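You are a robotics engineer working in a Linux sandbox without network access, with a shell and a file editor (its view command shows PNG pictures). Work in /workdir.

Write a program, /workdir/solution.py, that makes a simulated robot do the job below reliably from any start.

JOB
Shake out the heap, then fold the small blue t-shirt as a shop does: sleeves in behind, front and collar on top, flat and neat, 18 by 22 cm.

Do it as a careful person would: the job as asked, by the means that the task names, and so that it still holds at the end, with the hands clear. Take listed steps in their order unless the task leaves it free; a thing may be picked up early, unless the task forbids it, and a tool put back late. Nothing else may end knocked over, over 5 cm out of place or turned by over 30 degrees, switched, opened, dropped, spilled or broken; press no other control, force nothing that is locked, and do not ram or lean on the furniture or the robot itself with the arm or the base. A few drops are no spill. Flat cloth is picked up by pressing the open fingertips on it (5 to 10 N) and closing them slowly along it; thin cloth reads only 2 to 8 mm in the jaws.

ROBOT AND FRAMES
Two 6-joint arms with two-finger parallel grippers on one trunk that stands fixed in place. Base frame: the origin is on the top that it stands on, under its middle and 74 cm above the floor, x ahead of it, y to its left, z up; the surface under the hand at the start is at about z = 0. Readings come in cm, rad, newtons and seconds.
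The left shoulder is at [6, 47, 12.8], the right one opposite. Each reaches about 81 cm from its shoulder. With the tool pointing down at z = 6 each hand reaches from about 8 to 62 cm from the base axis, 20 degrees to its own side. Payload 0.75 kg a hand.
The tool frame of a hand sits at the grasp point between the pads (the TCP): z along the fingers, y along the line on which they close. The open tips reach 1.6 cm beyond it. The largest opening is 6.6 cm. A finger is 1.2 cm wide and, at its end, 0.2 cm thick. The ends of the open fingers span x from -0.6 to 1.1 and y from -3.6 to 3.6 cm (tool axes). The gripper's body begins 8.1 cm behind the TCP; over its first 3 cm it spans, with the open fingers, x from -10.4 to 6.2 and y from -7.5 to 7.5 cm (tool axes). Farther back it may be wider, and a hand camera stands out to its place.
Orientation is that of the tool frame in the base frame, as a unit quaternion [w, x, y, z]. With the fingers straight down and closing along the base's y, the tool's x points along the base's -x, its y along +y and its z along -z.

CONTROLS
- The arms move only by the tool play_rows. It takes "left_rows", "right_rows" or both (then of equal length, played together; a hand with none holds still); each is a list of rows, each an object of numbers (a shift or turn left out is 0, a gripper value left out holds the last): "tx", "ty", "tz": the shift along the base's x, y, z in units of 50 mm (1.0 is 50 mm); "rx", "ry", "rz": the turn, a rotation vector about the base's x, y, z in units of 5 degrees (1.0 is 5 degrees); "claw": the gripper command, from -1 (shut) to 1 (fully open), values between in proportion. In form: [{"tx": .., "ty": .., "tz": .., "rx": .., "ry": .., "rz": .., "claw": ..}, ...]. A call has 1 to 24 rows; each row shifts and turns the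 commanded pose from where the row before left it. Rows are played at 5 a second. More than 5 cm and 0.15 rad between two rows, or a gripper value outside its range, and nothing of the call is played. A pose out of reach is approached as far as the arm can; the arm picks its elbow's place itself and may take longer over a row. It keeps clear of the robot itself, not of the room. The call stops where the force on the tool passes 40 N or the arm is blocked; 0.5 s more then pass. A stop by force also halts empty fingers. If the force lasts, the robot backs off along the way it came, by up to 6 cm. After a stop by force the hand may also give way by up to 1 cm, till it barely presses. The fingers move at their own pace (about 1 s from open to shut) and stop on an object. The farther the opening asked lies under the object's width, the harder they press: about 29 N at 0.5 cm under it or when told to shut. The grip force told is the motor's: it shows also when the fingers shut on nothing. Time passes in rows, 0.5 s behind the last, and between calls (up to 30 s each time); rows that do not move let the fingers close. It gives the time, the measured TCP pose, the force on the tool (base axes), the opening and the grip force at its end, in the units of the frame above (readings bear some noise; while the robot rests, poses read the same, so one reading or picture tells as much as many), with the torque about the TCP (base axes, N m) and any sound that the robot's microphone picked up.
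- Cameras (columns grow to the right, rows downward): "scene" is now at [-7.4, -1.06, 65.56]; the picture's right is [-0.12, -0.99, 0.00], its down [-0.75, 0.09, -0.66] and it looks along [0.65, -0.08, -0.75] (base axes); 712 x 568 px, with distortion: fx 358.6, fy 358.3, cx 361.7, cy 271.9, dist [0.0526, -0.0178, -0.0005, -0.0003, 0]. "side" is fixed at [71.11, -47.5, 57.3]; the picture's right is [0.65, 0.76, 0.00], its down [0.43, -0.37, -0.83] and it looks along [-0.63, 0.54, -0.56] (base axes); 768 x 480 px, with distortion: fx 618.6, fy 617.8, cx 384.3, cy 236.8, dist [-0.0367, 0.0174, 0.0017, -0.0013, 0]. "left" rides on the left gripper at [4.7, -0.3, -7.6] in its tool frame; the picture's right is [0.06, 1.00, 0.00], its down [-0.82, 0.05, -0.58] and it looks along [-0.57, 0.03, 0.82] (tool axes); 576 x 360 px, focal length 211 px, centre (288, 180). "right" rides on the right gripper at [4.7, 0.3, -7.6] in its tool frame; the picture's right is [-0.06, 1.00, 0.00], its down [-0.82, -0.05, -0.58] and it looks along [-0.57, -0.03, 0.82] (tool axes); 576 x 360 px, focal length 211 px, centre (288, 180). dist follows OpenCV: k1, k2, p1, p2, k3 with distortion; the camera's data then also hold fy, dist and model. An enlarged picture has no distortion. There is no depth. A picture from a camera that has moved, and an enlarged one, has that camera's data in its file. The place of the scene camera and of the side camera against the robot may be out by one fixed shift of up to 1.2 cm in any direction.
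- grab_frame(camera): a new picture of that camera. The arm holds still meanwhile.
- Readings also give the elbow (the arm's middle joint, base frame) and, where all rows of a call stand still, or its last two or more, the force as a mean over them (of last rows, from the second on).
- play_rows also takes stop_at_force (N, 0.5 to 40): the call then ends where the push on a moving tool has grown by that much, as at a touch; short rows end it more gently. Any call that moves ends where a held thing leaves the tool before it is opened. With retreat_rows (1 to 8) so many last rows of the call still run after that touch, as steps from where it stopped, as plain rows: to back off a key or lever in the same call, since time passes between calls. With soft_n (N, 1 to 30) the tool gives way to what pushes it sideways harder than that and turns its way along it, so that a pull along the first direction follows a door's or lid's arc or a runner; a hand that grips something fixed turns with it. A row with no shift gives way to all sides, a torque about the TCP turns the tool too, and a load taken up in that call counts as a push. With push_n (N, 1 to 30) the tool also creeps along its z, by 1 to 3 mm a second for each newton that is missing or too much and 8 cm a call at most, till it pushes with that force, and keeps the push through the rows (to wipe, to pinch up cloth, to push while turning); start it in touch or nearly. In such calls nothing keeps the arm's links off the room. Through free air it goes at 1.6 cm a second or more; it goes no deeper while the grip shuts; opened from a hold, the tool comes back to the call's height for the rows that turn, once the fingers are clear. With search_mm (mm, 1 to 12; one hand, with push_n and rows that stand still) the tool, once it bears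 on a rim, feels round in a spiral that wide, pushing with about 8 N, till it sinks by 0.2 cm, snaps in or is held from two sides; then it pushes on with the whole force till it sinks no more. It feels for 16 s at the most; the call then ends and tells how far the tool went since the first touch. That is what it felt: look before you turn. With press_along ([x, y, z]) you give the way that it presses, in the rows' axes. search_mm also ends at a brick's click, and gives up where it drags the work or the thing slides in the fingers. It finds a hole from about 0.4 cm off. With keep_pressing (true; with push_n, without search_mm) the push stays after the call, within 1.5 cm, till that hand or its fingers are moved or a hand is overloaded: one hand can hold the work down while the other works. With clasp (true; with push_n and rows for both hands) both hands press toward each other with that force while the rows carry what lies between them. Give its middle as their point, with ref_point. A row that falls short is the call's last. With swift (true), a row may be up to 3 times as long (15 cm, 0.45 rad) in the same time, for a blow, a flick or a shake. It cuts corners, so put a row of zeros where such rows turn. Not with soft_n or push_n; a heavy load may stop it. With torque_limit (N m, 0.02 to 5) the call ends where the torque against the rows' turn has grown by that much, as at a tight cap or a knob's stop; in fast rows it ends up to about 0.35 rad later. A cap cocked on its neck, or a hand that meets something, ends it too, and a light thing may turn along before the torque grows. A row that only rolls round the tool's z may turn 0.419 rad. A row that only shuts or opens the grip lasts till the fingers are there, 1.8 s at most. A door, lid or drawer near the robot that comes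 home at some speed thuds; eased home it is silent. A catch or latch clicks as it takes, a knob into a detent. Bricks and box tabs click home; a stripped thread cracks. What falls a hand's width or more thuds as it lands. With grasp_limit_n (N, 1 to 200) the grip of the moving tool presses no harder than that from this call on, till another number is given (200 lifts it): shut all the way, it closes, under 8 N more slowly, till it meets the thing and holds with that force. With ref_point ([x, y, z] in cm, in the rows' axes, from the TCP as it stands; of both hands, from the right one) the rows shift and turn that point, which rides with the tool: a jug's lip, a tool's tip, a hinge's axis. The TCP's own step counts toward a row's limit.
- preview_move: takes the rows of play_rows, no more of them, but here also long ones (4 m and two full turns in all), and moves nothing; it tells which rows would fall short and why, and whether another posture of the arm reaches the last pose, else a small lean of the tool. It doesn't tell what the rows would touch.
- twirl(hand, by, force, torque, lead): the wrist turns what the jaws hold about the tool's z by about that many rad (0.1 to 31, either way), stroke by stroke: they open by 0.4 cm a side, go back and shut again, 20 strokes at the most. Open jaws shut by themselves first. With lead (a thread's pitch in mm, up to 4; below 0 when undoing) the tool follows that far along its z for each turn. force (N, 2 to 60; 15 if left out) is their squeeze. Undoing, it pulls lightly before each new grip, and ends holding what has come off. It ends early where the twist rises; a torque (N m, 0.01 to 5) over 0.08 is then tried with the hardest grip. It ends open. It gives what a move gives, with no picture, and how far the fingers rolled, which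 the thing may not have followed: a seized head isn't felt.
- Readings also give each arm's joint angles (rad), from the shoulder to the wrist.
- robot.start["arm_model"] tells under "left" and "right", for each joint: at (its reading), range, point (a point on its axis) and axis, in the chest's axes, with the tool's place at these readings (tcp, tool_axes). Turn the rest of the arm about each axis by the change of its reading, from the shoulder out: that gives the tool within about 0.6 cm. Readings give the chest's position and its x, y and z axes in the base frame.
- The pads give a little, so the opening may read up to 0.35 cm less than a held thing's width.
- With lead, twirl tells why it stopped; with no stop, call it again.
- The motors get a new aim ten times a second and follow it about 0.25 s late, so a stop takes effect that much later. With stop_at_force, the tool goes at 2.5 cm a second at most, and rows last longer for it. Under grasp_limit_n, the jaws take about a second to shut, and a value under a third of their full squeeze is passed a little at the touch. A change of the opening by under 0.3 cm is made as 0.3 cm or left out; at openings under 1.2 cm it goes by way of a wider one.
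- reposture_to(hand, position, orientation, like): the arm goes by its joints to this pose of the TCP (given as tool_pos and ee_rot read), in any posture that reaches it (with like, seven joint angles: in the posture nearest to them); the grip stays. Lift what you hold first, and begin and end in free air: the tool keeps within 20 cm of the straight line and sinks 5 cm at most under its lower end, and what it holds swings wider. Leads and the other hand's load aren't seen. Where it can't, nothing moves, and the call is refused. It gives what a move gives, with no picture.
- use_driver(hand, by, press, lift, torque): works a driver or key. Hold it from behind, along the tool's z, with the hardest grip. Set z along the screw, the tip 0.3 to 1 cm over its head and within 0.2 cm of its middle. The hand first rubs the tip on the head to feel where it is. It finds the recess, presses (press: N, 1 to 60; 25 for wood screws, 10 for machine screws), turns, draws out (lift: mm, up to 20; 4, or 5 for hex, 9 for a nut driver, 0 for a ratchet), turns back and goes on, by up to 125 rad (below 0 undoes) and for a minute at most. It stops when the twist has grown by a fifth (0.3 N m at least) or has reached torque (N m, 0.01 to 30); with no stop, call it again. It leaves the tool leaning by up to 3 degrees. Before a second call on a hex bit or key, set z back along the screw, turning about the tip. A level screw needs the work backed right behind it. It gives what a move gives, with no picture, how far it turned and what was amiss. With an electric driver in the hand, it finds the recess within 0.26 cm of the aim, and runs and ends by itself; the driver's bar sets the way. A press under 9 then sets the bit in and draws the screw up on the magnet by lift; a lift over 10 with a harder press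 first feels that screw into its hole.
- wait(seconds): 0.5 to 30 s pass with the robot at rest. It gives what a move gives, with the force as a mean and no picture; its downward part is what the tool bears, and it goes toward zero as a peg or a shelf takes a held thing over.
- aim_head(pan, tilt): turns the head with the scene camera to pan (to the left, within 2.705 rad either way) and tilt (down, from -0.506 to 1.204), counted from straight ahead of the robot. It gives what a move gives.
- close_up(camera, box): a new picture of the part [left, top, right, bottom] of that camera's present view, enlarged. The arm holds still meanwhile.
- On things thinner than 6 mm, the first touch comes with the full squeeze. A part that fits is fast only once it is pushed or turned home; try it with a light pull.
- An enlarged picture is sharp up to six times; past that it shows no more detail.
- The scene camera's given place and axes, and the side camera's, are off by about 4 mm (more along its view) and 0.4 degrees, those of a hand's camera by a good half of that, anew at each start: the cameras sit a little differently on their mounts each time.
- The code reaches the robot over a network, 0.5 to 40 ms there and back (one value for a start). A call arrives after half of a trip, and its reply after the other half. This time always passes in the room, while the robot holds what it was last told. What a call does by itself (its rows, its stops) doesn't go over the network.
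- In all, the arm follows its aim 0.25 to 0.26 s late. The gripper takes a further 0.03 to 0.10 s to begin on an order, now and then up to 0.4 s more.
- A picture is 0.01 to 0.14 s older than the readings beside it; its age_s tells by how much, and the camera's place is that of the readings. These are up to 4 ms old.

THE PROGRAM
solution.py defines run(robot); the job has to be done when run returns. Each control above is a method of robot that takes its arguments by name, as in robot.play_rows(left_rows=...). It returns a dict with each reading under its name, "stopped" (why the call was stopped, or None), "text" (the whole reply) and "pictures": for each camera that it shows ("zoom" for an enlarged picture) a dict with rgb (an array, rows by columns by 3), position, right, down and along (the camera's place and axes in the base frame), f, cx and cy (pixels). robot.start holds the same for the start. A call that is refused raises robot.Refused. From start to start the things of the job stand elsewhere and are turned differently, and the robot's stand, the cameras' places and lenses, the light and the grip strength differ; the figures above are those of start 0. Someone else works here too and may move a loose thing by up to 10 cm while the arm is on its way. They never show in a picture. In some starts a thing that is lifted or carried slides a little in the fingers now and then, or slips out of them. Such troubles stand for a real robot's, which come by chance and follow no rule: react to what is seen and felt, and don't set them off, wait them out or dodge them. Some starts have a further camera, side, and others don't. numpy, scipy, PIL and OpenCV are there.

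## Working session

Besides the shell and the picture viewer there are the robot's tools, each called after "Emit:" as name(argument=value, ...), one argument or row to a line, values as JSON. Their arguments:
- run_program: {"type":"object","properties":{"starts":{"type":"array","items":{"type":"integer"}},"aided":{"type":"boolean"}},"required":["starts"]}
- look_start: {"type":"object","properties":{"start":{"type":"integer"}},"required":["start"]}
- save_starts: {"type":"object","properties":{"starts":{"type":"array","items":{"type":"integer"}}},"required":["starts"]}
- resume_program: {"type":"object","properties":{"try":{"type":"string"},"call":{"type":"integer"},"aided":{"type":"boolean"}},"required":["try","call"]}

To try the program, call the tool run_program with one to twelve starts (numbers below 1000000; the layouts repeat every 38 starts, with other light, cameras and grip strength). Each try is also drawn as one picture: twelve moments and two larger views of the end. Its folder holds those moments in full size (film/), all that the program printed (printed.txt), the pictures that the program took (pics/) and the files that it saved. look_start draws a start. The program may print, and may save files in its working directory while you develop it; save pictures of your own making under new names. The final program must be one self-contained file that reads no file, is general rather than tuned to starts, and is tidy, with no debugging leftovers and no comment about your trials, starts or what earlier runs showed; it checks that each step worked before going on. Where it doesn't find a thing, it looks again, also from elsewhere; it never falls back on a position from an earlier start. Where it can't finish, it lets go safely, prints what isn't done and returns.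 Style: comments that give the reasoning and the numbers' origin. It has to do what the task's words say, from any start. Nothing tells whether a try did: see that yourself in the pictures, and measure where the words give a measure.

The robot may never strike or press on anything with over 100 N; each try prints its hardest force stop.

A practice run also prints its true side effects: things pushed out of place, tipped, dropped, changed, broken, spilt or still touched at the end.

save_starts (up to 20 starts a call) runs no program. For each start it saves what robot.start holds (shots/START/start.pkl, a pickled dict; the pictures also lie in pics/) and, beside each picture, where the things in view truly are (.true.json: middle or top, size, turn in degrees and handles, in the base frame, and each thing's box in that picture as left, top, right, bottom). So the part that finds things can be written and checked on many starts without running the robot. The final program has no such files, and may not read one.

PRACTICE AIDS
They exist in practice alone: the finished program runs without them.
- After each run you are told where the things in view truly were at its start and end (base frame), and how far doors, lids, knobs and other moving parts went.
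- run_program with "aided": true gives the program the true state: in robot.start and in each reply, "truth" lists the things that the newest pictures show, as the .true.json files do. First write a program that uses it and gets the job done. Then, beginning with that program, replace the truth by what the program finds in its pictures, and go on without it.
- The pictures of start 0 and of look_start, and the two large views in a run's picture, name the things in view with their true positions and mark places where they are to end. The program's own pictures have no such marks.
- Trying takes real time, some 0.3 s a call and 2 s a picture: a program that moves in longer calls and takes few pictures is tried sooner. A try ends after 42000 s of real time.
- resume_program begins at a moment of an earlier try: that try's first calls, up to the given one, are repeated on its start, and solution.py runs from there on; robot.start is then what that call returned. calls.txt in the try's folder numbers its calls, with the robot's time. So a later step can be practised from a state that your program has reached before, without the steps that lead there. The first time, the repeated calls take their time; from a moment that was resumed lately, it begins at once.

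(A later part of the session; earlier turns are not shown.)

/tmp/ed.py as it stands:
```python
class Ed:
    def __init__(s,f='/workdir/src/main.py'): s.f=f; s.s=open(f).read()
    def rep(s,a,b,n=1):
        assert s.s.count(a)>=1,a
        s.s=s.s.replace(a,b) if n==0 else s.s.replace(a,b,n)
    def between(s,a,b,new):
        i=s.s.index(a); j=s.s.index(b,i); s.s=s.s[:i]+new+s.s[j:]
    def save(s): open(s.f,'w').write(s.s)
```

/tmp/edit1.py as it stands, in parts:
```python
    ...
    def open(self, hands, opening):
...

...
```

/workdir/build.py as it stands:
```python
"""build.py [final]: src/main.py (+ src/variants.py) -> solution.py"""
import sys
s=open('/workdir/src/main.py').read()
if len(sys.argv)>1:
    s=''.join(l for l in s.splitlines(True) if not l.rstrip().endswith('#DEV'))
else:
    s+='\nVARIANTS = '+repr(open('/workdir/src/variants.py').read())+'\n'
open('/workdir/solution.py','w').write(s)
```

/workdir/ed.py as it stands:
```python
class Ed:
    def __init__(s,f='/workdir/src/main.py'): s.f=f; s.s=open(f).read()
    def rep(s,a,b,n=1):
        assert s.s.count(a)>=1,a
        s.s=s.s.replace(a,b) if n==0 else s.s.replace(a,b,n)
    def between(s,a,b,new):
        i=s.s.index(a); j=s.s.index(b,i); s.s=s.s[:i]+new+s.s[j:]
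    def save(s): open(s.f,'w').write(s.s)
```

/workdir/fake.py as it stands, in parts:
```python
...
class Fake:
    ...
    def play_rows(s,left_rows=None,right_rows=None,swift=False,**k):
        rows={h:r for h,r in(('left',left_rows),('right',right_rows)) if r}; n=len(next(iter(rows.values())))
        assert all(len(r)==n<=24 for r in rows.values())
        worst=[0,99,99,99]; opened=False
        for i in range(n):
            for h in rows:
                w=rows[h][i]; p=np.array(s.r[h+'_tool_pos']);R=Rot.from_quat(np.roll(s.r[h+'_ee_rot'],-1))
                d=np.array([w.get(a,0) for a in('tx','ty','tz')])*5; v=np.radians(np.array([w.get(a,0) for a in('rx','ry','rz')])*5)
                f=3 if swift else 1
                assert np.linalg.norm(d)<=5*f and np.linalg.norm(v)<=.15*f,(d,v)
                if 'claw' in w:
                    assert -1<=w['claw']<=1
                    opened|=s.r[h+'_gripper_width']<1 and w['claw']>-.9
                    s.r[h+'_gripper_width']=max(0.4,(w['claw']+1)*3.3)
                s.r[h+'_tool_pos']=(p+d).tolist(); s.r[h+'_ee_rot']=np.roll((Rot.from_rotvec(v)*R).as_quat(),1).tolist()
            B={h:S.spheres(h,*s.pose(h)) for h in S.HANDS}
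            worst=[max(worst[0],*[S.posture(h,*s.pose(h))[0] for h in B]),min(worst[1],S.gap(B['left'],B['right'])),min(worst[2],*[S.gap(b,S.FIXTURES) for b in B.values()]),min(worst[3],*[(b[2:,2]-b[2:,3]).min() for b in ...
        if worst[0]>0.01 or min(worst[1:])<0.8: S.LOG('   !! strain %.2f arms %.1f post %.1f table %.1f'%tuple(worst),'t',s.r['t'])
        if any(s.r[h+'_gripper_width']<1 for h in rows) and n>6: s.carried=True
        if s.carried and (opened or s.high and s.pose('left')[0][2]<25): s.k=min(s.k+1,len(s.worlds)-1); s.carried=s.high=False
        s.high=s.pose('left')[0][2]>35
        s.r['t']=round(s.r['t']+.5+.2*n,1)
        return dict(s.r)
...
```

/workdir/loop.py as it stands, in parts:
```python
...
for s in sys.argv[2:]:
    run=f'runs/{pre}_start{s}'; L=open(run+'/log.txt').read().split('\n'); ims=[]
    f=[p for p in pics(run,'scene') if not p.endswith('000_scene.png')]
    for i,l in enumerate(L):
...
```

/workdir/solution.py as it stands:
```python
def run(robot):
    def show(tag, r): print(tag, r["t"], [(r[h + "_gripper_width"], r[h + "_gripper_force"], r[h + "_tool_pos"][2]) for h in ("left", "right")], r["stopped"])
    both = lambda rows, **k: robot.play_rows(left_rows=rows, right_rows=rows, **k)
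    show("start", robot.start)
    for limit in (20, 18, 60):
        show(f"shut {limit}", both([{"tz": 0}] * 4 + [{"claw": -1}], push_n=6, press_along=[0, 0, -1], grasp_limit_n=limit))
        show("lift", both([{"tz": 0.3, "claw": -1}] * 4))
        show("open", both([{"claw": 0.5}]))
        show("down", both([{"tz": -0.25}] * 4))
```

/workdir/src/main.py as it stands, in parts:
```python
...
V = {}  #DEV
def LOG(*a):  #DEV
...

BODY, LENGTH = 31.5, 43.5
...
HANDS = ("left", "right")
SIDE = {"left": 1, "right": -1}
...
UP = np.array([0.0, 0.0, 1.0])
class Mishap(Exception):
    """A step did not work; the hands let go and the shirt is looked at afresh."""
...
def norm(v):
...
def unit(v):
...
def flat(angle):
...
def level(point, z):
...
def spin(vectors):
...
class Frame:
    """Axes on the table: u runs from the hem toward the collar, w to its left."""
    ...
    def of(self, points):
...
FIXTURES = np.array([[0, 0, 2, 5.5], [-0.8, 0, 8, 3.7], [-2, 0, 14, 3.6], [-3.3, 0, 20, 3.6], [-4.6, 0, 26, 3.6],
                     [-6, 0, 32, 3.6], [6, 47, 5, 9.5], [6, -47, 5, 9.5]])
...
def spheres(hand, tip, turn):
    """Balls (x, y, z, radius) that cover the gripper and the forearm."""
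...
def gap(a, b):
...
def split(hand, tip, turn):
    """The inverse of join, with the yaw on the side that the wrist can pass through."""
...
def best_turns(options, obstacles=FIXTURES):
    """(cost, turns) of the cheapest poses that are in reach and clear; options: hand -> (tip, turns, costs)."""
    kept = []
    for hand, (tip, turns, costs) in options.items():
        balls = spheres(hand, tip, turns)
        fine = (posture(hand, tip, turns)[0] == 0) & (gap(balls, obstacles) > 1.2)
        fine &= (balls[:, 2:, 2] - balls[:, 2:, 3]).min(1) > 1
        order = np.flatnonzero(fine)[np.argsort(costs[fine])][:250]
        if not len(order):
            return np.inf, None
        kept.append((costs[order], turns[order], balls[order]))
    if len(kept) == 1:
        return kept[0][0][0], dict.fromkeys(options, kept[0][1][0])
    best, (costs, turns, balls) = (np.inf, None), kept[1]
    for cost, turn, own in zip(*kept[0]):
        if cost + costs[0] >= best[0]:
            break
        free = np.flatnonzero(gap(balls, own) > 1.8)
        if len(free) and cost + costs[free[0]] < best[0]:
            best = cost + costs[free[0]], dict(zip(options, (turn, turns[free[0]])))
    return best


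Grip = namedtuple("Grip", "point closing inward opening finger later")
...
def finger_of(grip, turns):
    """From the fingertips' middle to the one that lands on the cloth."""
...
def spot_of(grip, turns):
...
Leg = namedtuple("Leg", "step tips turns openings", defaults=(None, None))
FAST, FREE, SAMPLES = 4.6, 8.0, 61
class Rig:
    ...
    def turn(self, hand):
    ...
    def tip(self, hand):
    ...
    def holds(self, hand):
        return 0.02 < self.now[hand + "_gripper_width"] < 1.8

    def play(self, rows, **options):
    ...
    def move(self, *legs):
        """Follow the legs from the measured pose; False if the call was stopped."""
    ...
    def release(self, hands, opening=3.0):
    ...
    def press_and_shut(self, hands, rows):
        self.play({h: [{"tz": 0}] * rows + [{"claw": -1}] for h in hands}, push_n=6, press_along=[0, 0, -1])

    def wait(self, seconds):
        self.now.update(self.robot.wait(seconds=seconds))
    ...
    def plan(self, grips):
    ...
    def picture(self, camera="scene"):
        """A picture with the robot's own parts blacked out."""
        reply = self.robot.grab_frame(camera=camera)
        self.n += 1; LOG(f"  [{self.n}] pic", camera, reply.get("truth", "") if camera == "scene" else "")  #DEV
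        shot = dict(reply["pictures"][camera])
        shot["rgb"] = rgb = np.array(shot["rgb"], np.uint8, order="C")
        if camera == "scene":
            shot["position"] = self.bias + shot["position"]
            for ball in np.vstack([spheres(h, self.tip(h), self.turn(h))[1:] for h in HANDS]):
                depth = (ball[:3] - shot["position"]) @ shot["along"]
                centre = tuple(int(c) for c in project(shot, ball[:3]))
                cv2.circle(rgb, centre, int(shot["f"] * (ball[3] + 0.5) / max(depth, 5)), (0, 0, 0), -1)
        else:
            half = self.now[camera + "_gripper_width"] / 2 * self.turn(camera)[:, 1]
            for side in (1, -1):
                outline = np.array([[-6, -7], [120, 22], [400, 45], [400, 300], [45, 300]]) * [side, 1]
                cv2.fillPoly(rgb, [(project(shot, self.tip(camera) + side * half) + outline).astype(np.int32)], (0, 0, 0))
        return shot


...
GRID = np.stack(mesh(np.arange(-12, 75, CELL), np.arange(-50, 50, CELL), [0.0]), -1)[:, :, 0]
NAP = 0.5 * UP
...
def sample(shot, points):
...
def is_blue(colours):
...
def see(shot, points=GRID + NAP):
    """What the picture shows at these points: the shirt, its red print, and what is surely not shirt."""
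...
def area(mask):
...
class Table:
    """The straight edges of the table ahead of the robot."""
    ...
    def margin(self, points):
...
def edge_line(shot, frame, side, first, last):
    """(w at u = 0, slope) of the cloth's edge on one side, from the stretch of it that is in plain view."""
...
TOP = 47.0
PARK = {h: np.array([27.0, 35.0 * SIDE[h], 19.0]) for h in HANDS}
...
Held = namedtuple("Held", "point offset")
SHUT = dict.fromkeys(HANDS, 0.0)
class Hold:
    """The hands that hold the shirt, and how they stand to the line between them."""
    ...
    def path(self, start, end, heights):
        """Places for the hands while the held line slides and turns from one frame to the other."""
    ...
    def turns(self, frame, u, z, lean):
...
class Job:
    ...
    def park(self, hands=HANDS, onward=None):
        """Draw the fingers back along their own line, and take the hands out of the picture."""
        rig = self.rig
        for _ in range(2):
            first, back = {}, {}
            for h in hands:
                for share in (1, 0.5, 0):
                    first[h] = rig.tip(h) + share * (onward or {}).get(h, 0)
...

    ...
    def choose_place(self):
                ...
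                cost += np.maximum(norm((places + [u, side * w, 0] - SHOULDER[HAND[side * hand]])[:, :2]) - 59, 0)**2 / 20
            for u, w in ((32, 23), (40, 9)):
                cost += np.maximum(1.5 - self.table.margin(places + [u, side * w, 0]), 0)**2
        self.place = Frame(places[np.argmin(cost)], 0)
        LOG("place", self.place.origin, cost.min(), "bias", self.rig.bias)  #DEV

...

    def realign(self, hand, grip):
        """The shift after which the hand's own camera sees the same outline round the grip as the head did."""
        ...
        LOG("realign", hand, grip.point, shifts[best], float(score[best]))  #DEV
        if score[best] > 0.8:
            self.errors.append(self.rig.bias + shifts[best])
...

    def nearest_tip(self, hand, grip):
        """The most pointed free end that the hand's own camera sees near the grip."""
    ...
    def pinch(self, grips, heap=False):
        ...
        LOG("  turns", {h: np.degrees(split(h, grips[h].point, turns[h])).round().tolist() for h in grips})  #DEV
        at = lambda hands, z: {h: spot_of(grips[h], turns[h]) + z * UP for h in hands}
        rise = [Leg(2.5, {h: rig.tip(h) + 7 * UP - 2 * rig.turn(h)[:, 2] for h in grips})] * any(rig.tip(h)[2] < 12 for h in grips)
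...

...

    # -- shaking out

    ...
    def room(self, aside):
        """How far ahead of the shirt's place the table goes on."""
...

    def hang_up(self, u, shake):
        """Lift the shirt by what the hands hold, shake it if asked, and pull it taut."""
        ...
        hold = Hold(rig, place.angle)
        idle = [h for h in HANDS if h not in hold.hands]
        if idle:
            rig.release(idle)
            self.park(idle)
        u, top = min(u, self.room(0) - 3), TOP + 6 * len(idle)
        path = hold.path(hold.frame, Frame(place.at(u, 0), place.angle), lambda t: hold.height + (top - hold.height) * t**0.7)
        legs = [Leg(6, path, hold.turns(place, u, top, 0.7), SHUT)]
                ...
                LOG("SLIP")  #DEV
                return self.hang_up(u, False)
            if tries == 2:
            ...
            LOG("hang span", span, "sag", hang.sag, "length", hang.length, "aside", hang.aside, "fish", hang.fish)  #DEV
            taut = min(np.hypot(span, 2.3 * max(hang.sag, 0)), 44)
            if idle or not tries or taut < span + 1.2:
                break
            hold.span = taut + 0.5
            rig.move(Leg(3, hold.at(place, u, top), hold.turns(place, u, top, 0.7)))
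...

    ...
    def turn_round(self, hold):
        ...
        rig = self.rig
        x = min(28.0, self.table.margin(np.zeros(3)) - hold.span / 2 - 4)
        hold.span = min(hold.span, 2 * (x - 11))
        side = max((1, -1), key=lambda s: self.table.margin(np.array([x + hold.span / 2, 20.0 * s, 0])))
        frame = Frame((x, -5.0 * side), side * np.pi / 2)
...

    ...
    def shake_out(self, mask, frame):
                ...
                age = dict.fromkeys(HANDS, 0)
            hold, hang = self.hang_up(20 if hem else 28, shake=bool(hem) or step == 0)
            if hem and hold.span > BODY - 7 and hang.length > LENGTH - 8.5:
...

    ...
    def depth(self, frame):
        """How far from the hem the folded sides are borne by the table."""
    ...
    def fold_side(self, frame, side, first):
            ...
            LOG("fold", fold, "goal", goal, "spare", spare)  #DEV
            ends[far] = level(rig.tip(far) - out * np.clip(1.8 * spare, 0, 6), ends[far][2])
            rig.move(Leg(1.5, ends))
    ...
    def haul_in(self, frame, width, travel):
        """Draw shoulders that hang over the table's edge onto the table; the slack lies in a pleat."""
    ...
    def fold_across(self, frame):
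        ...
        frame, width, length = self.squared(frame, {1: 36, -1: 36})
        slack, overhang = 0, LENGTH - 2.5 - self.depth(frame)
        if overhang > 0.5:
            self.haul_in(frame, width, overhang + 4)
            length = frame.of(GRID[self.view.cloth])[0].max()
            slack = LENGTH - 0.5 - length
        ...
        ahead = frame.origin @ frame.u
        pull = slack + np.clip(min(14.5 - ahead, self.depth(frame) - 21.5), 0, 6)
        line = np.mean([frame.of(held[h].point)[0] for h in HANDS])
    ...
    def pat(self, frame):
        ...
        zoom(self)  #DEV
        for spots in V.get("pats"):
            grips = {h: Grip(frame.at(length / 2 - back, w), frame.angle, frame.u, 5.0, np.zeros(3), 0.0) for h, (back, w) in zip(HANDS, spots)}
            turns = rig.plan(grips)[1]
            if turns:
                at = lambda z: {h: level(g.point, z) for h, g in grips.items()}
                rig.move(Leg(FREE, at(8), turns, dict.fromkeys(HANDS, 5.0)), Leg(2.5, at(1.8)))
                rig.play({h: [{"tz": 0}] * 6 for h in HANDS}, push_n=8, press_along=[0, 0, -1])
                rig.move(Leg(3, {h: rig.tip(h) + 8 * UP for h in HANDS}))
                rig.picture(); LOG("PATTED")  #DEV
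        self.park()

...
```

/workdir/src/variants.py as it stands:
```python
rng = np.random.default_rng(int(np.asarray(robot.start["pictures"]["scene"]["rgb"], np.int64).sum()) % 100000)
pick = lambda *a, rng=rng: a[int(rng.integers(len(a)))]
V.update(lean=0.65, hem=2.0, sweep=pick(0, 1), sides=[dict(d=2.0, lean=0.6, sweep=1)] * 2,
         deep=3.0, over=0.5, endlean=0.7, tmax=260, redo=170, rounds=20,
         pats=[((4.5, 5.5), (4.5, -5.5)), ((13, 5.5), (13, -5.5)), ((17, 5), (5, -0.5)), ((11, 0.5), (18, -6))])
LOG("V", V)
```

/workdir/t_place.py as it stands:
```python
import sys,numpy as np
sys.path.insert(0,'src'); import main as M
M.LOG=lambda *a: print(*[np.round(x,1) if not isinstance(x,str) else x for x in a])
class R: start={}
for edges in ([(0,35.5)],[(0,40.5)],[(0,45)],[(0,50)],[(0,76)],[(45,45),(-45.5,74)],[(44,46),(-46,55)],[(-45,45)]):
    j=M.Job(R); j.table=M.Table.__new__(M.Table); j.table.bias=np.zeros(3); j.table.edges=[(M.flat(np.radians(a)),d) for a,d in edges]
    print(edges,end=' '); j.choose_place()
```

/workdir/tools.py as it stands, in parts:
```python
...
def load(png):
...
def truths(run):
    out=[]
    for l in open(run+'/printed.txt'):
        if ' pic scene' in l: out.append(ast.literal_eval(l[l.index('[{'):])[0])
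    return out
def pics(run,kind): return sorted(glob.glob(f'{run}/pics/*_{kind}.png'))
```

View /workdir/v/hang.png

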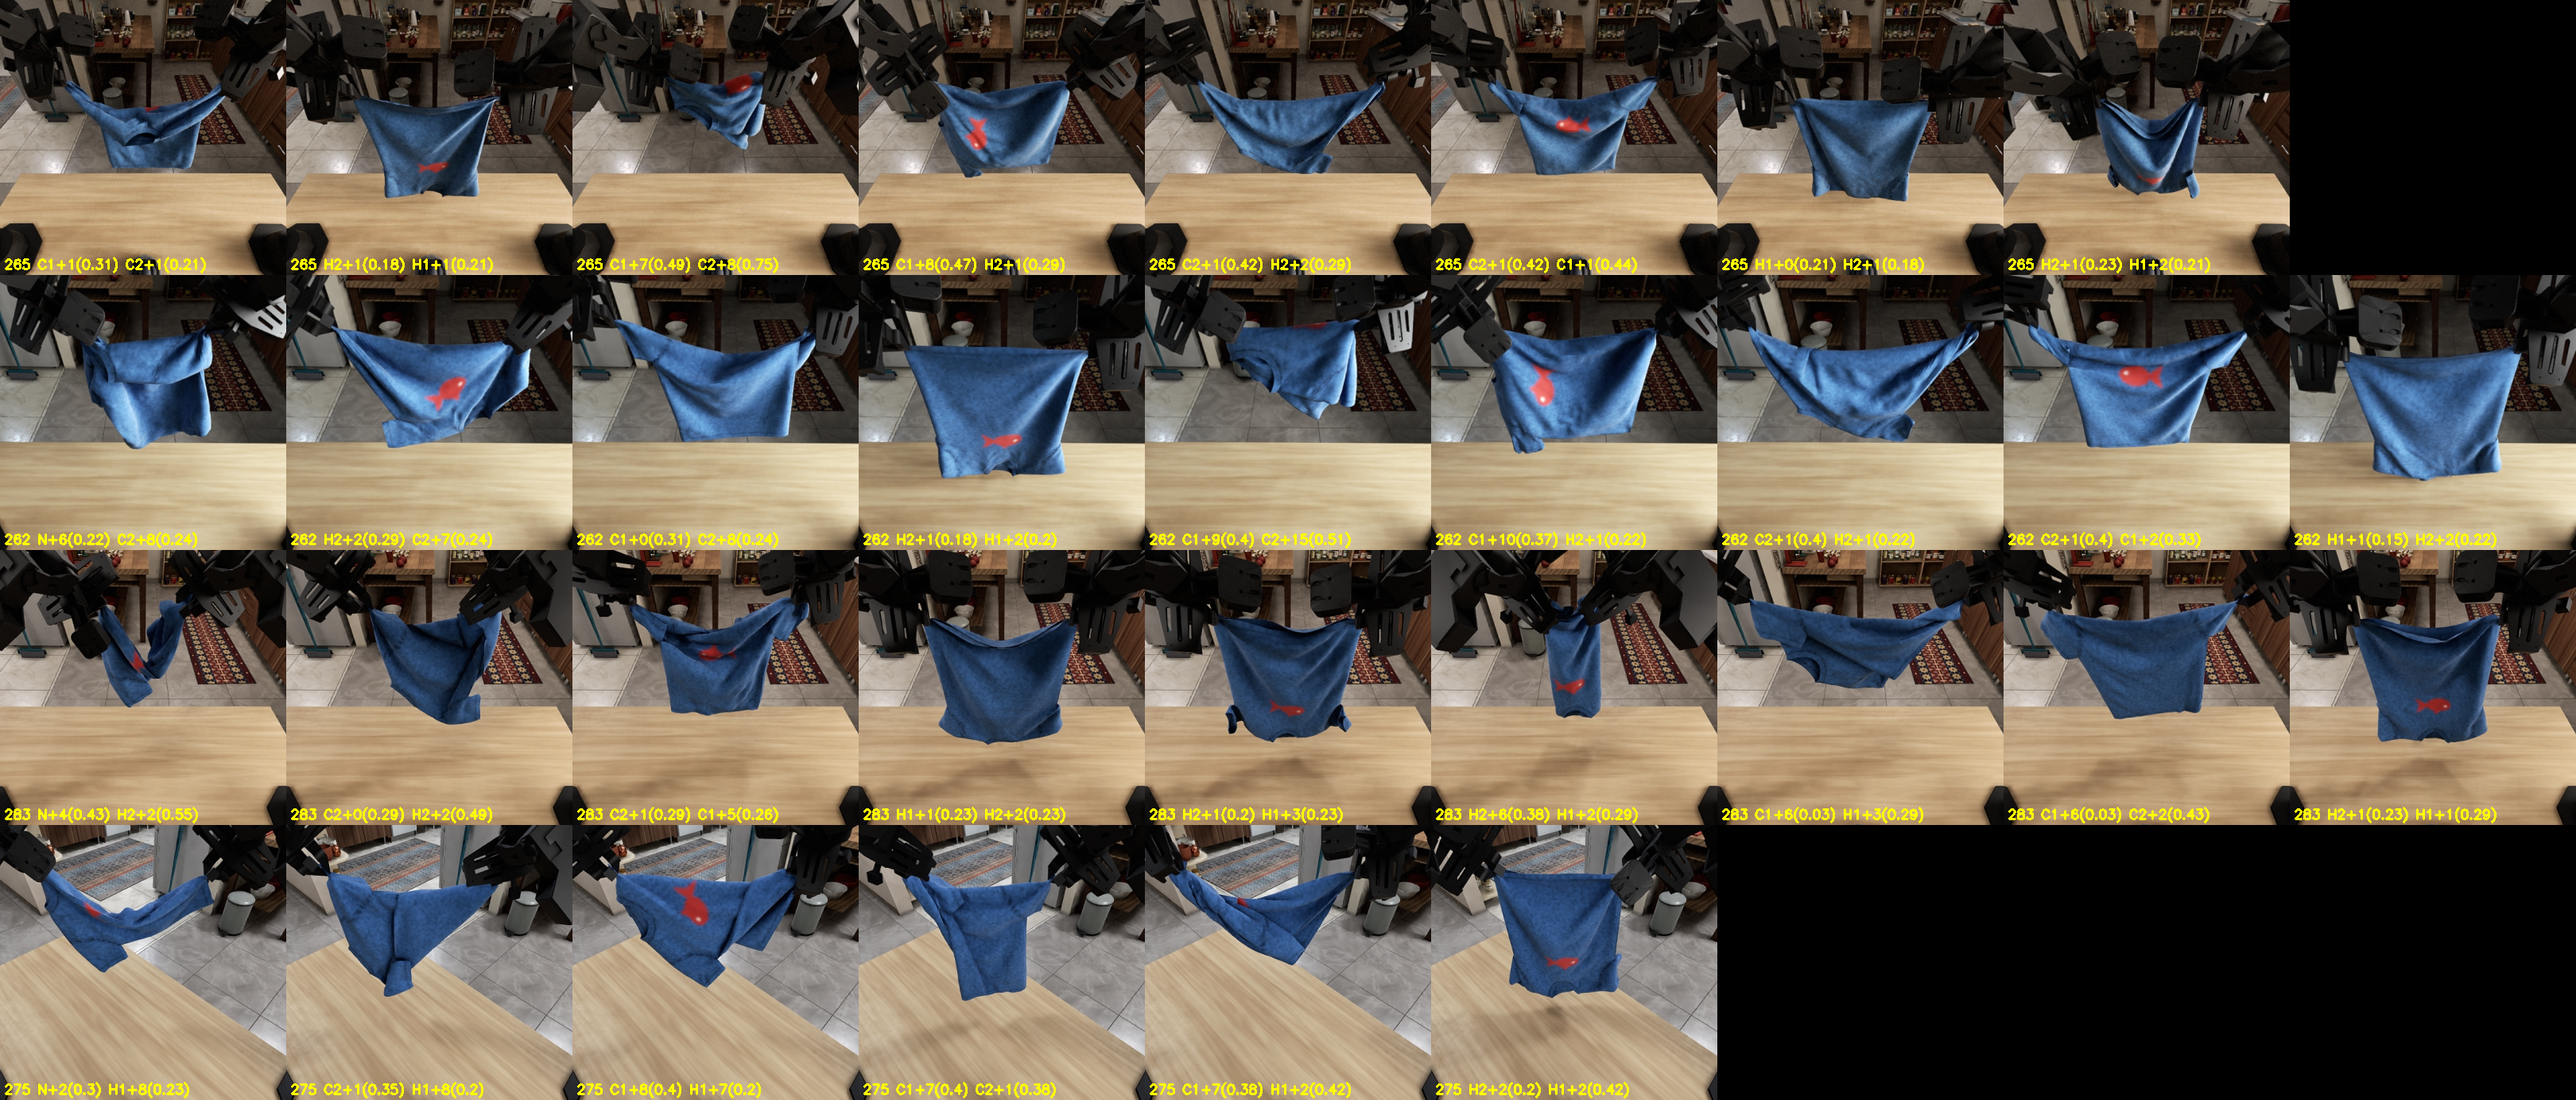

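```bash
cd /workdir; cp src/main.py src/main_013.py; python3 - <<'EOF'
from ed import Ed
e=Ed()
e.rep("push_n=6, press_along=[0, 0, -1])\n\n    def wait","push_n=6, press_along=[0, 0, -1], grasp_limit_n=18)\n\n    def wait")
e.rep('return 0.02 < self.now[hand + "_gripper_width"] < 1.8','return 0.02 < self.now[hand + "_gripper_width"] < 1.8 and self.now[hand + "_gripper_force"] > 1')
e.rep("free = np.flatnonzero(gap(balls, own) > 1.8)","free = np.flatnonzero(gap(balls, own) > 2.4)")
e.rep("""            for u, w in ((32, 23), (40, 9)):
                cost += np.maximum(1.5 - self.table.margin(places + [u, side * w, 0]), 0)**2
""","""            for u, w, weight in ((32, 23, 1), (LENGTH, 8, 6)):
                cost += weight * np.maximum(1.5 - self.table.margin(places + [u, side * w, 0]), 0)**2
""")
e.rep("    def realign(self, hand, grip):","    def realign(self, hand, grip, learn):")
e.rep("        if score[best] > 0.8:","        if learn and score[best] > 0.8:")
e.between("        at = lambda hands, z: {h: spot_of(grips[h], turns[h])","    # -- shaking out",'''        aims, shifts, empty = dict(grips), dict.fromkeys(grips, np.zeros(3)), list(grips)
        at = lambda z: {h: spot_of(aims[h], turns[h]) + z * UP for h in empty}
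        rise = [Leg(2.5, {h: rig.tip(h) + 7 * UP - 2 * rig.turn(h)[:, 2] for h in grips})] * any(rig.tip(h)[2] < 12 for h in grips)
        rig.move(*rise, Leg(FREE, at(hover + 6), turns, {h: g.opening for h, g in grips.items()}), Leg(3.0, at(hover)))
        if any(norm(rig.tip(h) - aim) > 4 for h, aim in at(hover).items()):
            raise Mishap("a hand did not get to the cloth")
        near = np.any([norm(GRID - g.point) < 12 for g in grips.values()], 0)
        if area(near & is_blue(sample(rig.picture(), GRID + NAP)) & ndimage.binary_erosion(self.view.bare, iterations=7)) > 8:
            raise Mishap("the shirt was moved")
        if heap:
            better = {h: self.nearest_tip(h, g) for h, g in grips.items()}
            grips = better if rig.plan(better)[1] else grips
        for attempt, tilt in enumerate((0, 0.12, -0.1)):
            for h in empty:
                grip = grips[h]
                if not heap:
                    shifts[h] = self.realign(h, grip, learn=not attempt)
                aims[h] = grip._replace(point=grip.point + shifts[h] + 0.7 * attempt * grip.inward, finger=grip.finger + 0.3 * attempt * unit(grip.finger))
            swivel = heap and not attempt or any(gap(spheres(h, aim, turns[h]), FIXTURES) < 0.5 for h, aim in at(0).items())
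            if swivel:
                better = rig.plan({h: aims[h] for h in empty})[1]
                LOG("replan", better is not None)  #DEV
                if better is None:
                    raise Mishap("the cloth is out of reach")
                turns.update(better)
            tilted = {h: spin(np.copysign(1, turns[h][:, 1] @ aims[h].finger) * tilt * np.cross(turns[h][:, 1], UP)) @ turns[h] for h in empty}
            rig.move(*[Leg(FREE, at(hover), turns)] * swivel, Leg(2.5, at(2.6), tilted), Leg(1.0, at(0.7)))
            rig.press_and_shut(empty, 4 + 3 * attempt)
            empty = [h for h in empty if not rig.holds(h)]
            if not empty:
                return {h: Held(rig.tip(h) + finger_of(aims[h], turns[h]) - shifts[h], shifts[h] + rig.tip(h)[2] * UP) for h in grips}
            LOG("EMPTY", empty)  #DEV
            rig.move(Leg(3.0, {h: rig.tip(h) + 7 * UP for h in empty}, None, {h: min(grips[h].opening + 0.6 * (attempt + 1), 6.6) for h in empty}),
                     Leg(3.0, {h: rig.tip(h) + 5 * UP for h in empty}))
        return None

    def let_go(self, onward=None):
        rig, place = self.rig, self.place
        for _ in range(3):
            if any(rig.holds(h) and rig.tip(h)[2] > 12 for h in HANDS):
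                LOG("ALOFT")  #DEV
                hold, onward = Hold(rig, place.angle), None
                self.park_idle(hold)
                rig.move(Leg(FAST, hold.at(place, 16, TOP), hold.turns(place, 16, TOP, 0.7), SHUT),
                         Leg(FAST, hold.at(place, 8, 5), hold.turns(place, 8, 5, 0.4)))
        self.released = [level(rig.tip(h), 0) for h in HANDS]
        rig.release(HANDS, 2.0 if onward else 3.0)
        if any(norm(rig.tip(h) - PARK[h]) > 4 for h in HANDS):
            self.park(HANDS, onward)

    def park_idle(self, hold):
        idle = [h for h in HANDS if h not in hold.hands]
        self.rig.release(idle)
        if any(norm(self.rig.tip(h) - PARK[h]) > 4 for h in idle):
            self.park(idle)
        return idle

''')
e.rep("""    def hang_up(self, u, shake):""","""    def hang_up(self, by_hem, shake):""")
e.rep("""        idle = [h for h in HANDS if h not in hold.hands]
        if idle:
            rig.release(idle)
            self.park(idle)
        u, top = min(u, self.room(0) - 3), TOP + 6 * len(idle)
""","""        idle = self.park_idle(hold)
        u, top = min(20 if by_hem else 28, self.room(0) - 3), TOP + 6 * len(idle)
""")
e.rep("return self.hang_up(u, False)","return self.hang_up(by_hem, False)")
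e.rep("""            taut = min(np.hypot(span, 2.3 * max(hang.sag, 0)), 44)
""","""            taut = min(np.hypot(span, 2.3 * max(hang.sag, 0)), 44)
            if by_hem:
                taut = BODY - 1.5 if hang.sag > 1.5 and tries == 2 else 0
""")
e.rep("self.hang_up(20 if hem else 28, shake=","self.hang_up(bool(hem), shake=")
e.rep("""        x = min(28.0, self.table.margin(np.zeros(3)) - hold.span / 2 - 4)
        hold.span = min(hold.span, 2 * (x - 11))
""","""        far = self.table.margin(np.zeros(3)) - 4
        hold.span = min(hold.span, far - 11)
        x = min(28.0, far - hold.span / 2)
""")
e.between("        for _ in range(2):\n            fold = edge_line","            ends[far] = level","""        last = min(38, self.depth(frame))
        for _ in range(2):
            shot = rig.picture()
            lines = {(start + last) / 2: edge_line(shot, frame, side, start, last) for start in (24, last - 4)}
            spare = max([(side * line - goal) @ [1, u] for u, line in lines.items() if line is not None], default=0)
            LOG("fold", [round(float((side * line - goal) @ [1, u]), 1) for u, line in lines.items() if line is not None], "goal", goal, "spare", spare)  #DEV
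""")
e.rep("np.clip(1.8 * spare, 0, 6)","np.clip(1.8 * spare, 0, 4.5)")
e.rep("""        slack, overhang = 0, LENGTH - 2.5 - self.depth(frame)
        if overhang > 0.5:
            self.haul_in(frame, width, overhang + 4)
""","""        slack, overhang = 0, LENGTH - self.depth(frame)
        if overhang > 1:
            self.haul_in(frame, width, overhang + 1.5)
""")
e.rep("np.clip(min(14.5 - ahead, self.depth(frame) - 21.5), 0, 6)","np.clip(min(14.5 - ahead, self.depth(frame) - 21.5), 0, 9)")
e.rep("""        for spots in V.get("pats"):
            grips = {h: Grip(frame.at(length / 2 - back, w), frame.angle, frame.u, 5.0, np.zeros(3), 0.0) for h, (back, w) in zip(HANDS, spots)}
""","""        for hands, back, aside in ((["right"], 6, 0), (HANDS, 4.5, 6), (HANDS, 13, 6)):
            grips = {h: Grip(frame.at(length / 2 - back, SIDE[h] * aside), frame.angle, frame.u, 5.0, np.zeros(3), 0.0) for h in hands}
""")
e.rep("""                rig.move(Leg(FREE, at(8), turns, dict.fromkeys(HANDS, 5.0)), Leg(2.5, at(1.8)))
                rig.play({h: [{"tz": 0}] * 6 for h in HANDS}, push_n=8, press_along=[0, 0, -1])
                rig.move(Leg(3, {h: rig.tip(h) + 8 * UP for h in HANDS}))
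""","""                if rig.move(Leg(FREE, at(8), turns, dict.fromkeys(hands, 5.0)), Leg(2.5, at(1.8))):
                    rig.play({h: [{"tz": 0}] * 6 for h in hands}, push_n=8, press_along=[0, 0, -1])
                rig.move(Leg(3, {h: rig.tip(h) + 8 * UP for h in hands}))
""")
e.save()
s=open('src/variants.py').read()
s=s[:s.index('tmax=')]+'tmax=260, redo=190, rounds=20)\nLOG("V", V)\n'
open('src/variants.py','w').write(s)
EOF
python3 t_place.py; python3 build.py; P=runs/010_start119/pics; sed -i "s/s.r\[h+'_gripper_width'\]=max(0.4,(w\['claw'\]+1)\*3.3)/s.r[h+'_gripper_width']=max(0.4,(w['claw']+1)*3.3); s.r[h+'_gripper_force']=20*(w['claw']<-.9)/" fake.py; python3 fake.py $P/004_scene.png $P/087_scene.png $P/106_scene.png $P/121_scene.png $P/138_scene.png $P/153_scene.png -- $P/101_scene.png; grep '!!\|Trace\|RESULT\|Error\|PATTED\|FLAWS\|MISHAP\|^fold' /tmp/log.txt | head -20
cat > t_flare.py <<'EOF'
import sys,glob,re,ast,numpy as np
sys.path.insert(0,'src'); import main as M
from tools import *
for run in sorted(glob.glob('runs/013_start*')):
    L=open(run+'/log.txt').read().split('\n'); f=[p for p in pics(run,'scene') if not p.endswith('000_scene.png')]
    for i,l in enumerate(L):
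        if l.startswith('table'): edges=ast.literal_eval(l[6:])
        if l.startswith('place'): bias=np.array(ast.literal_eval(l[l.index('bias')+5:]))
        if l.startswith('spread?'): o=ast.literal_eval(l[8:l.index(']')+1]); a=float(l[l.index(']')+2:].split()[0]); first=True
        if l.startswith('fold ') and first:
            first=False; shot=load(f[sum(' pic scene' in x for x in L[:i])-1]); shot['position']=np.array(shot['position'])+bias
            j=M.Job(type('R',(),{'start':{}})); j.table=M.Table.__new__(M.Table); j.table.bias=bias; j.table.edges=[(M.flat(np.radians(a_)),d) for a_,d in edges]
            fr=M.Frame(o,np.radians(a)); last=min(38,j.depth(fr)); goal=np.array([8.3,.0275])
            print(run[-3:],round(j.depth(fr),1),[None if (q:=M.edge_line(shot,fr,1,s,last)) is None else round(float((q-goal)@[1,(s+last)/2]),1) for s in (24,last-4)],l[-12:])
EOF
python3 t_flare.py
```

```text
[(0, 35.5)] place [5.5 0.  0. ] 2839.2 bias [0. 0. 0.]
[(0, 40.5)] place [5.5 0.  0. ] 1314.7 bias [0. 0. 0.]
[(0, 45)] place [5.5 0.  0. ] 477.7 bias [0. 0. 0.]
[(0, 50)] place [6. 0. 0.] 114.5 bias [0. 0. 0.]
[(0, 76)] place [12.  0.  0.] 4.2 bias [0. 0. 0.]
[(45, 45), (-45.5, 74)] place [11. -3.  0.] 8.1 bias [0. 0. 0.]
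[(44, 46), (-46, 55)] place [11.5 -3.   0. ] 6.8 bias [0. 0. 0.]
[(-45, 45)] place [11.  3.  0.] 8.1 bias [0. 0. 0.]
fold [13.7] goal [8.3, 0.03] spare 13.71
fold [13.7] goal [8.3, 0.03] spare 13.74
fold [12.3] goal [4.51, 0.05] spare 12.35
fold [12.9] goal [4.51, 0.05] spare 12.91
PATTED
PATTED
PATTED
RESULT 20.82 20.41 fill 0.94 fish 38.44 post 7.6
FLAWS ['it measures 20.8 by 20.4 cm']
255 48.8 [0.6, 0.5] ] spare 0.62
262 35.4 [-0.4, None] ] spare -0.6
265 34.8 [-0.3, 0.4]  spare -0.17
266 46.8 [0.7, 0.8] ] spare 0.79
267 48.0 [0.9, None] ] spare 0.95
268 34.8 [-0.2, 0.0]  spare -0.07
271 50.0 [0.3, None] ] spare 0.29
271 49.4 [0.4, None] ] spare 0.43
273 59.8 [0.5, 0.6] ] spare 0.46
275 54.2 [0.7, 1.2] ] spare 0.61
279 46.2 [1.0, 1.3] ] spare 1.01
283 38.4 [-1.0, -0.7]  spare -0.96
283 38.8 [0.4, 0.7] ] spare 0.35
```

```bash
cd /workdir; python3 - <<'EOF'
s=open('t_flare.py').read()
s=s.replace("runs/013_start*","runs/01[23]_start*")
s=s.replace(",l[-12:])",""",l[-12:],end=' ')
            us,ws=fr.of(M.GRID[M.see(shot).cloth]); print('flare',round(float((ws-goal[0]-goal[1]*us)[us>last-4].max(initial=-9)),1),[x[:24] for x in L[i:] if x.startswith('RESULT')][:1])""")
open('t_flare.py','w').write(s)
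EOF
python3 t_flare.py
```

```text
192 28.0 [0.7, 0.7] ] spare 1.09 flare 2.6 ['RESULT 27.06 20.47 fill ']
193 45.4 [-0.0, -0.1]  spare -0.05 flare -0.0 ['RESULT 18.08 21.49 fill ']
203 46.6 [-0.2, -0.2]  spare -0.23 flare -0.2 ['RESULT 19.07 20.69 fill ']
219 38.2 [0.8, 1.1] ] spare 0.72 flare 1.3 ['RESULT 18.89 21.89 fill ']
224 34.6 [0.6, 0.9] ] spare 0.71 flare 1.0 ['RESULT 18.94 20.4 fill 0']
255 48.8 [0.6, 0.5] ] spare 0.62 flare 0.6 ['RESULT 18.2 22.95 fill 0']
262 35.4 [-0.4, None] ] spare -0.6 flare 2.6 ['RESULT 22.96 19.38 fill ']
265 34.8 [-0.3, 0.4]  spare -0.17 flare 2.3 ['RESULT 22.3 21.89 fill 0']
266 46.8 [0.7, 0.8] ] spare 0.79 flare 0.8 ['RESULT 18.64 22.81 fill ']
267 48.0 [0.9, None] ] spare 0.95 flare 1.0 ['RESULT 18.52 21.82 fill ']
268 34.8 [-0.2, 0.0]  spare -0.07 flare 0.6 ['RESULT 19.8 22.27 fill 0']
271 50.0 [0.3, None] ] spare 0.29 flare 0.5 ['RESULT 18.08 22.22 fill ']
271 49.4 [0.4, None] ] spare 0.43 flare 0.4 ['RESULT 18.08 22.22 fill ']
273 59.8 [0.5, 0.6] ] spare 0.46 flare 0.5 ['RESULT 18.94 21.56 fill ']
275 54.2 [0.7, 1.2] ] spare 0.61 flare 1.4 ['RESULT 19.55 21.95 fill ']
279 46.2 [1.0, 1.3] ] spare 1.01 flare 1.4 ['RESULT 18.75 22.75 fill ']
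283 38.4 [-1.0, -0.7]  spare -0.96 flare -0.5 ['RESULT 18.34 21.95 fill ']
283 38.8 [0.4, 0.7] ] spare 0.35 flare 1.3 ['RESULT 18.34 21.95 fill ']
```

```bash
cd /workdir; python3 - <<'EOF'
from ed import Ed
e=Ed()
e.between("        last = min(38, self.depth(frame))\n","            ends[far] = level","""        for _ in range(2):
            us, ws = frame.of(GRID[see(rig.picture()).cloth])
            spare = (side * ws - goal[0] - goal[1] * us)[us > min(30, self.depth(frame) - 5)].max(initial=0) - 0.2
            LOG("fold", "goal", goal, "spare", spare)  #DEV
""")
e.save()
EOF
python3 build.py; P=runs/010_start119/pics;  python3 fake.py $P/004_scene.png $P/087_scene.png $P/106_scene.png $P/121_scene.png $P/138_scene.png $P/153_scene.png -- $P/101_scene.png; grep '!!\|Trace\|RESULT\|Error\|PATTED\|FLAWS\|MISHAP\|^fold' /tmp/log.txt | head -20; python3 -c "
for s in (326,306,303,300,308,321,333,314,316,322,335,312): print(s,s%38,end='; ')"
```

```text
fold goal [8.3, 0.03] spare 15.79
fold goal [8.3, 0.03] spare 15.79
fold goal [4.51, 0.05] spare 15.12
fold goal [4.51, 0.05] spare 14.31
PATTED
PATTED
PATTED
RESULT 20.82 20.41 fill 0.94 fish 38.44 post 7.6
FLAWS ['it measures 20.8 by 20.4 cm']
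326 22; 306 2; 303 37; 300 34; 308 4; 321 17; 333 29; 314 10; 316 12; 322 18; 335 31; 312 8; 
```

Emit:
run_program(
  starts=[326,306,303,300,308,321,333,314,316,322,335,312],
  aided=true,
)

```text
start 326: the program ran to its end; ended at 273 s after 237 calls; force stops 0; side effects: none; picture: runs/016_start326/film.png
truly, at the start (base frame, cm): small blue t-shirt middle [14.7, -20.7, 2.8], its own corners (two of the hem, then the upper outer ends) [[21.2, -20.0, 0.2], [15.3, -13.0, 0.2], [11.5, -11.6, 0.1], [21.8, -26.7, 0.1]], the middle of its top edge [4.6, -22.5, 0.2], 20% lying open
truly, at the end (base frame, cm): small blue t-shirt middle [12.5, -1.8, 1.6], its own corners (two of the hem, then the upper outer ends) [[13.2, -17.8, 0.1], [17.6, 13.6, 0.2], [14.4, 20.7, 0.3], [5.9, -24.4, 1.4]], the middle of its top edge [13.0, -0.9, 1.5], 28% lying open

start 306: the program ran to its end; ended at 273 s after 202 calls; force stops 0; side effects: none; picture: runs/016_start306/film.png
truly, at the start (base frame, cm): small blue t-shirt middle [18.6, -25.0, 2.8], its own corners (two of the hem, then the upper outer ends) [[24.2, -28.5, 0.2], [23.9, -19.3, 0.2], [21.8, -15.8, 0.1], [20.5, -34.1, 0.1]], the middle of its top edge [9.6, -20.2, 0.2], 20% lying open
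truly, at the end (base frame, cm): small blue t-shirt middle [20.7, -6.9, 1.3], its own corners (two of the hem, then the upper outer ends) [[12.0, -10.0, 0.9], [15.1, -4.8, 0.9], [17.1, -9.0, 1.4], [24.7, -14.1, 1.3]], the middle of its top edge [8.0, -6.2, 0.2], 30% lying open

start 303: the program ran to its end; ended at 282 s after 226 calls; force stops 0; side effects: none; picture: runs/016_start303/film.png
truly, at the start (base frame, cm): small blue t-shirt middle [12.7, -24.1, 2.8], its own corners (two of the hem, then the upper outer ends) [[18.4, -27.2, 0.2], [17.5, -18.1, 0.2], [15.2, -14.8, 0.1], [15.2, -33.1, 0.1]], the middle of its top edge [3.4, -20.0, 0.2], 20% lying open
truly, at the end (base frame, cm): small blue t-shirt middle [23.2, 11.1, 1.4], its own corners (two of the hem, then the upper outer ends) [[8.2, -3.1, 2.5], [35.9, -5.6, 0.5], [39.9, 14.0, 0.1], [10.4, 18.8, 0.1]], the middle of its top edge [24.5, 12.1, 0.2], 49% lying open

start 300: the program ran to its end; ended at 286 s after 228 calls; force stops 0; side effects: none; picture: runs/016_start300/film.png
truly, at the start (base frame, cm): small blue t-shirt middle [24.5, -19.6, 2.8], its own corners (two of the hem, then the upper outer ends) [[30.1, -23.1, 0.2], [29.8, -13.9, 0.2], [27.7, -10.4, 0.1], [26.4, -28.7, 0.1]], the middle of its top edge [15.6, -14.8, 0.2], 20% lying open
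truly, at the end (base frame, cm): small blue t-shirt middle [22.8, 0.2, 1.3], its own corners (two of the hem, then the upper outer ends) [[15.0, -2.2, 1.0], [14.2, -0.9, 1.5], [23.2, 11.8, 0.2], [23.6, -2.4, 0.5]], the middle of its top edge [12.1, 0.9, 0.2], 28% lying open

start 308: the program ran to its end; ended at 348 s after 246 calls; force stops 0; side effects: none; picture: runs/016_start308/film.png
truly, at the start (base frame, cm): small blue t-shirt middle [24.9, -25.3, 2.8], its own corners (two of the hem, then the upper outer ends) [[31.4, -25.4, 0.2], [26.5, -17.7, 0.2], [22.9, -15.8, 0.1], [31.2, -32.2, 0.1]], the middle of its top edge [14.7, -25.8, 0.2], 20% lying open
truly, at the end (base frame, cm): small blue t-shirt middle [19.9, -0.3, 1.4], its own corners (two of the hem, then the upper outer ends) [[13.5, 0.5, 1.5], [12.9, 3.6, 1.1], [23.5, -0.1, 0.8], [11.1, -1.9, 0.6]], the middle of its top edge [10.3, 4.8, 0.2], 26% lying open

start 321: the program ran to its end; ended at 256 s after 185 calls; force stops 0; side effects: none; picture: runs/016_start321/film.png
truly, at the start (base frame, cm): small blue t-shirt middle [29.2, -12.3, 2.8], its own corners (two of the hem, then the upper outer ends) [[34.3, -16.5, 0.2], [35.2, -7.3, 0.2], [33.5, -3.6, 0.1], [29.9, -21.6, 0.1]], the middle of its top edge [20.9, -6.4, 0.2], 20% lying open
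truly, at the end (base frame, cm): small blue t-shirt middle [21.8, 1.8, 1.3], its own corners (two of the hem, then the upper outer ends) [[14.1, 1.0, 1.2], [14.3, 4.7, 1.5], [25.0, 4.6, 1.4], [18.8, -8.3, 0.1]], the middle of its top edge [11.0, 5.7, 0.2], 28% lying open

start 333: the program ran to its end; ended at 278 s after 208 calls; force stops 0; side effects: none; picture: runs/016_start333/film.png
truly, at the start (base frame, cm): small blue t-shirt middle [23.9, -18.7, 2.8], its own corners (two of the hem, then the upper outer ends) [[30.0, -21.3, 0.2], [28.2, -12.2, 0.2], [25.5, -9.2, 0.1], [27.3, -27.4, 0.1]], the middle of its top edge [14.3, -15.5, 0.2], 20% lying open
truly, at the end (base frame, cm): small blue t-shirt middle [14.4, -1.1, 2.0], its own corners (two of the hem, then the upper outer ends) [[18.5, -7.6, 0.2], [17.3, -24.5, 2.3], [14.2, -11.6, 0.1], [17.8, 19.3, 0.2]], the middle of its top edge [17.9, 10.9, 0.2], 31% lying open

start 314: the program ran to its end; ended at 156 s after 129 calls; force stops 0; side effects: none; picture: runs/016_start314/film.png
truly, at the start (base frame, cm): small blue t-shirt middle [33.9, -10.1, 2.8], its own corners (two of the hem, then the upper outer ends) [[40.1, -8.1, 0.2], [32.9, -2.4, 0.2], [28.8, -1.9, 0.1], [42.1, -14.5, 0.1]], the middle of its top edge [24.4, -14.0, 0.2], 20% lying open
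truly, at the end (base frame, cm): small blue t-shirt middle [22.5, -2.2, 1.2], its own corners (two of the hem, then the upper outer ends) [[15.4, -4.4, 0.9], [15.7, 4.1, 0.7], [20.7, -8.0, 1.4], [19.0, -5.9, 1.4]], the middle of its top edge [11.9, 2.6, 0.2], 29% lying open

start 316: the program ran to its end; ended at 175 s after 132 calls; force stops 0; side effects: none; picture: runs/016_start316/film.png
truly, at the start (base frame, cm): small blue t-shirt middle [32.7, 2.5, 2.8], its own corners (two of the hem, then the upper outer ends) [[38.3, 5.9, 0.2], [29.9, 9.7, 0.2], [25.9, 9.3, 0.1], [41.8, 0.2, 0.1]], the middle of its top edge [24.5, -3.5, 0.2], 20% lying open
truly, at the end (base frame, cm): small blue t-shirt middle [20.7, -4.7, 1.4], its own corners (two of the hem, then the upper outer ends) [[15.6, -10.2, 1.2], [14.2, -5.4, 1.0], [20.7, 2.5, 0.4], [17.9, -3.5, 0.9]], the middle of its top edge [9.3, -3.9, 0.2], 27% lying open

start 322: the program ran to its end; ended at 187 s after 147 calls; force stops 0; side effects: none; picture: runs/016_start322/film.png
truly, at the start (base frame, cm): small blue t-shirt middle [32.6, 3.5, 2.8], its own corners (two of the hem, then the upper outer ends) [[36.6, 8.8, 0.2], [27.4, 9.2, 0.2], [23.8, 7.4, 0.1], [41.9, 4.7, 0.1]], the middle of its top edge [27.1, -5.1, 0.2], 21% lying open
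truly, at the end (base frame, cm): small blue t-shirt middle [21.9, 0.3, 1.2], its own corners (two of the hem, then the upper outer ends) [[14.7, -1.4, 0.6], [15.6, 2.1, 0.8], [17.5, -5.6, 1.7], [18.8, 5.2, 0.9]], the middle of its top edge [9.9, 0.8, 0.2], 27% lying open

start 335: the program ran to its end; ended at 150 s after 121 calls; force stops 0; side effects: none; picture: runs/016_start335/film.png
truly, at the start (base frame, cm): small blue t-shirt middle [16.1, -16.6, 2.8], its own corners (two of the hem, then the upper outer ends) [[17.1, -23.0, 0.2], [23.8, -16.8, 0.2], [25.0, -12.9, 0.1], [10.5, -24.0, 0.1]], the middle of its top edge [13.7, -6.6, 0.2], 20% lying open
truly, at the end (base frame, cm): small blue t-shirt middle [22.5, 1.3, 1.2], its own corners (two of the hem, then the upper outer ends) [[14.8, -2.8, 0.9], [16.4, 1.5, 1.0], [19.6, -5.2, 1.3], [19.0, -1.7, 0.5]], the middle of its top edge [11.1, 2.2, 0.2], 28% lying open

start 312: the program ran to its end; ended at 184 s after 142 calls; force stops 0; side effects: none; picture: runs/016_start312/film.png
truly, at the start (base frame, cm): small blue t-shirt middle [21.2, 16.2, 2.8], its own corners (two of the hem, then the upper outer ends) [[14.9, 17.9, 0.2], [17.9, 9.2, 0.2], [20.9, 6.5, 0.1], [16.7, 24.4, 0.1]], the middle of its top edge [31.2, 14.3, 0.2], 21% lying open
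truly, at the end (base frame, cm): small blue t-shirt middle [21.3, -1.0, 1.3], its own corners (two of the hem, then the upper outer ends) [[15.6, -3.7, 1.5], [12.4, -0.3, 1.3], [17.2, -6.1, 2.3], [23.1, -2.2, 0.9]], the middle of its top edge [10.1, -2.5, 0.2], 28% lying open
```

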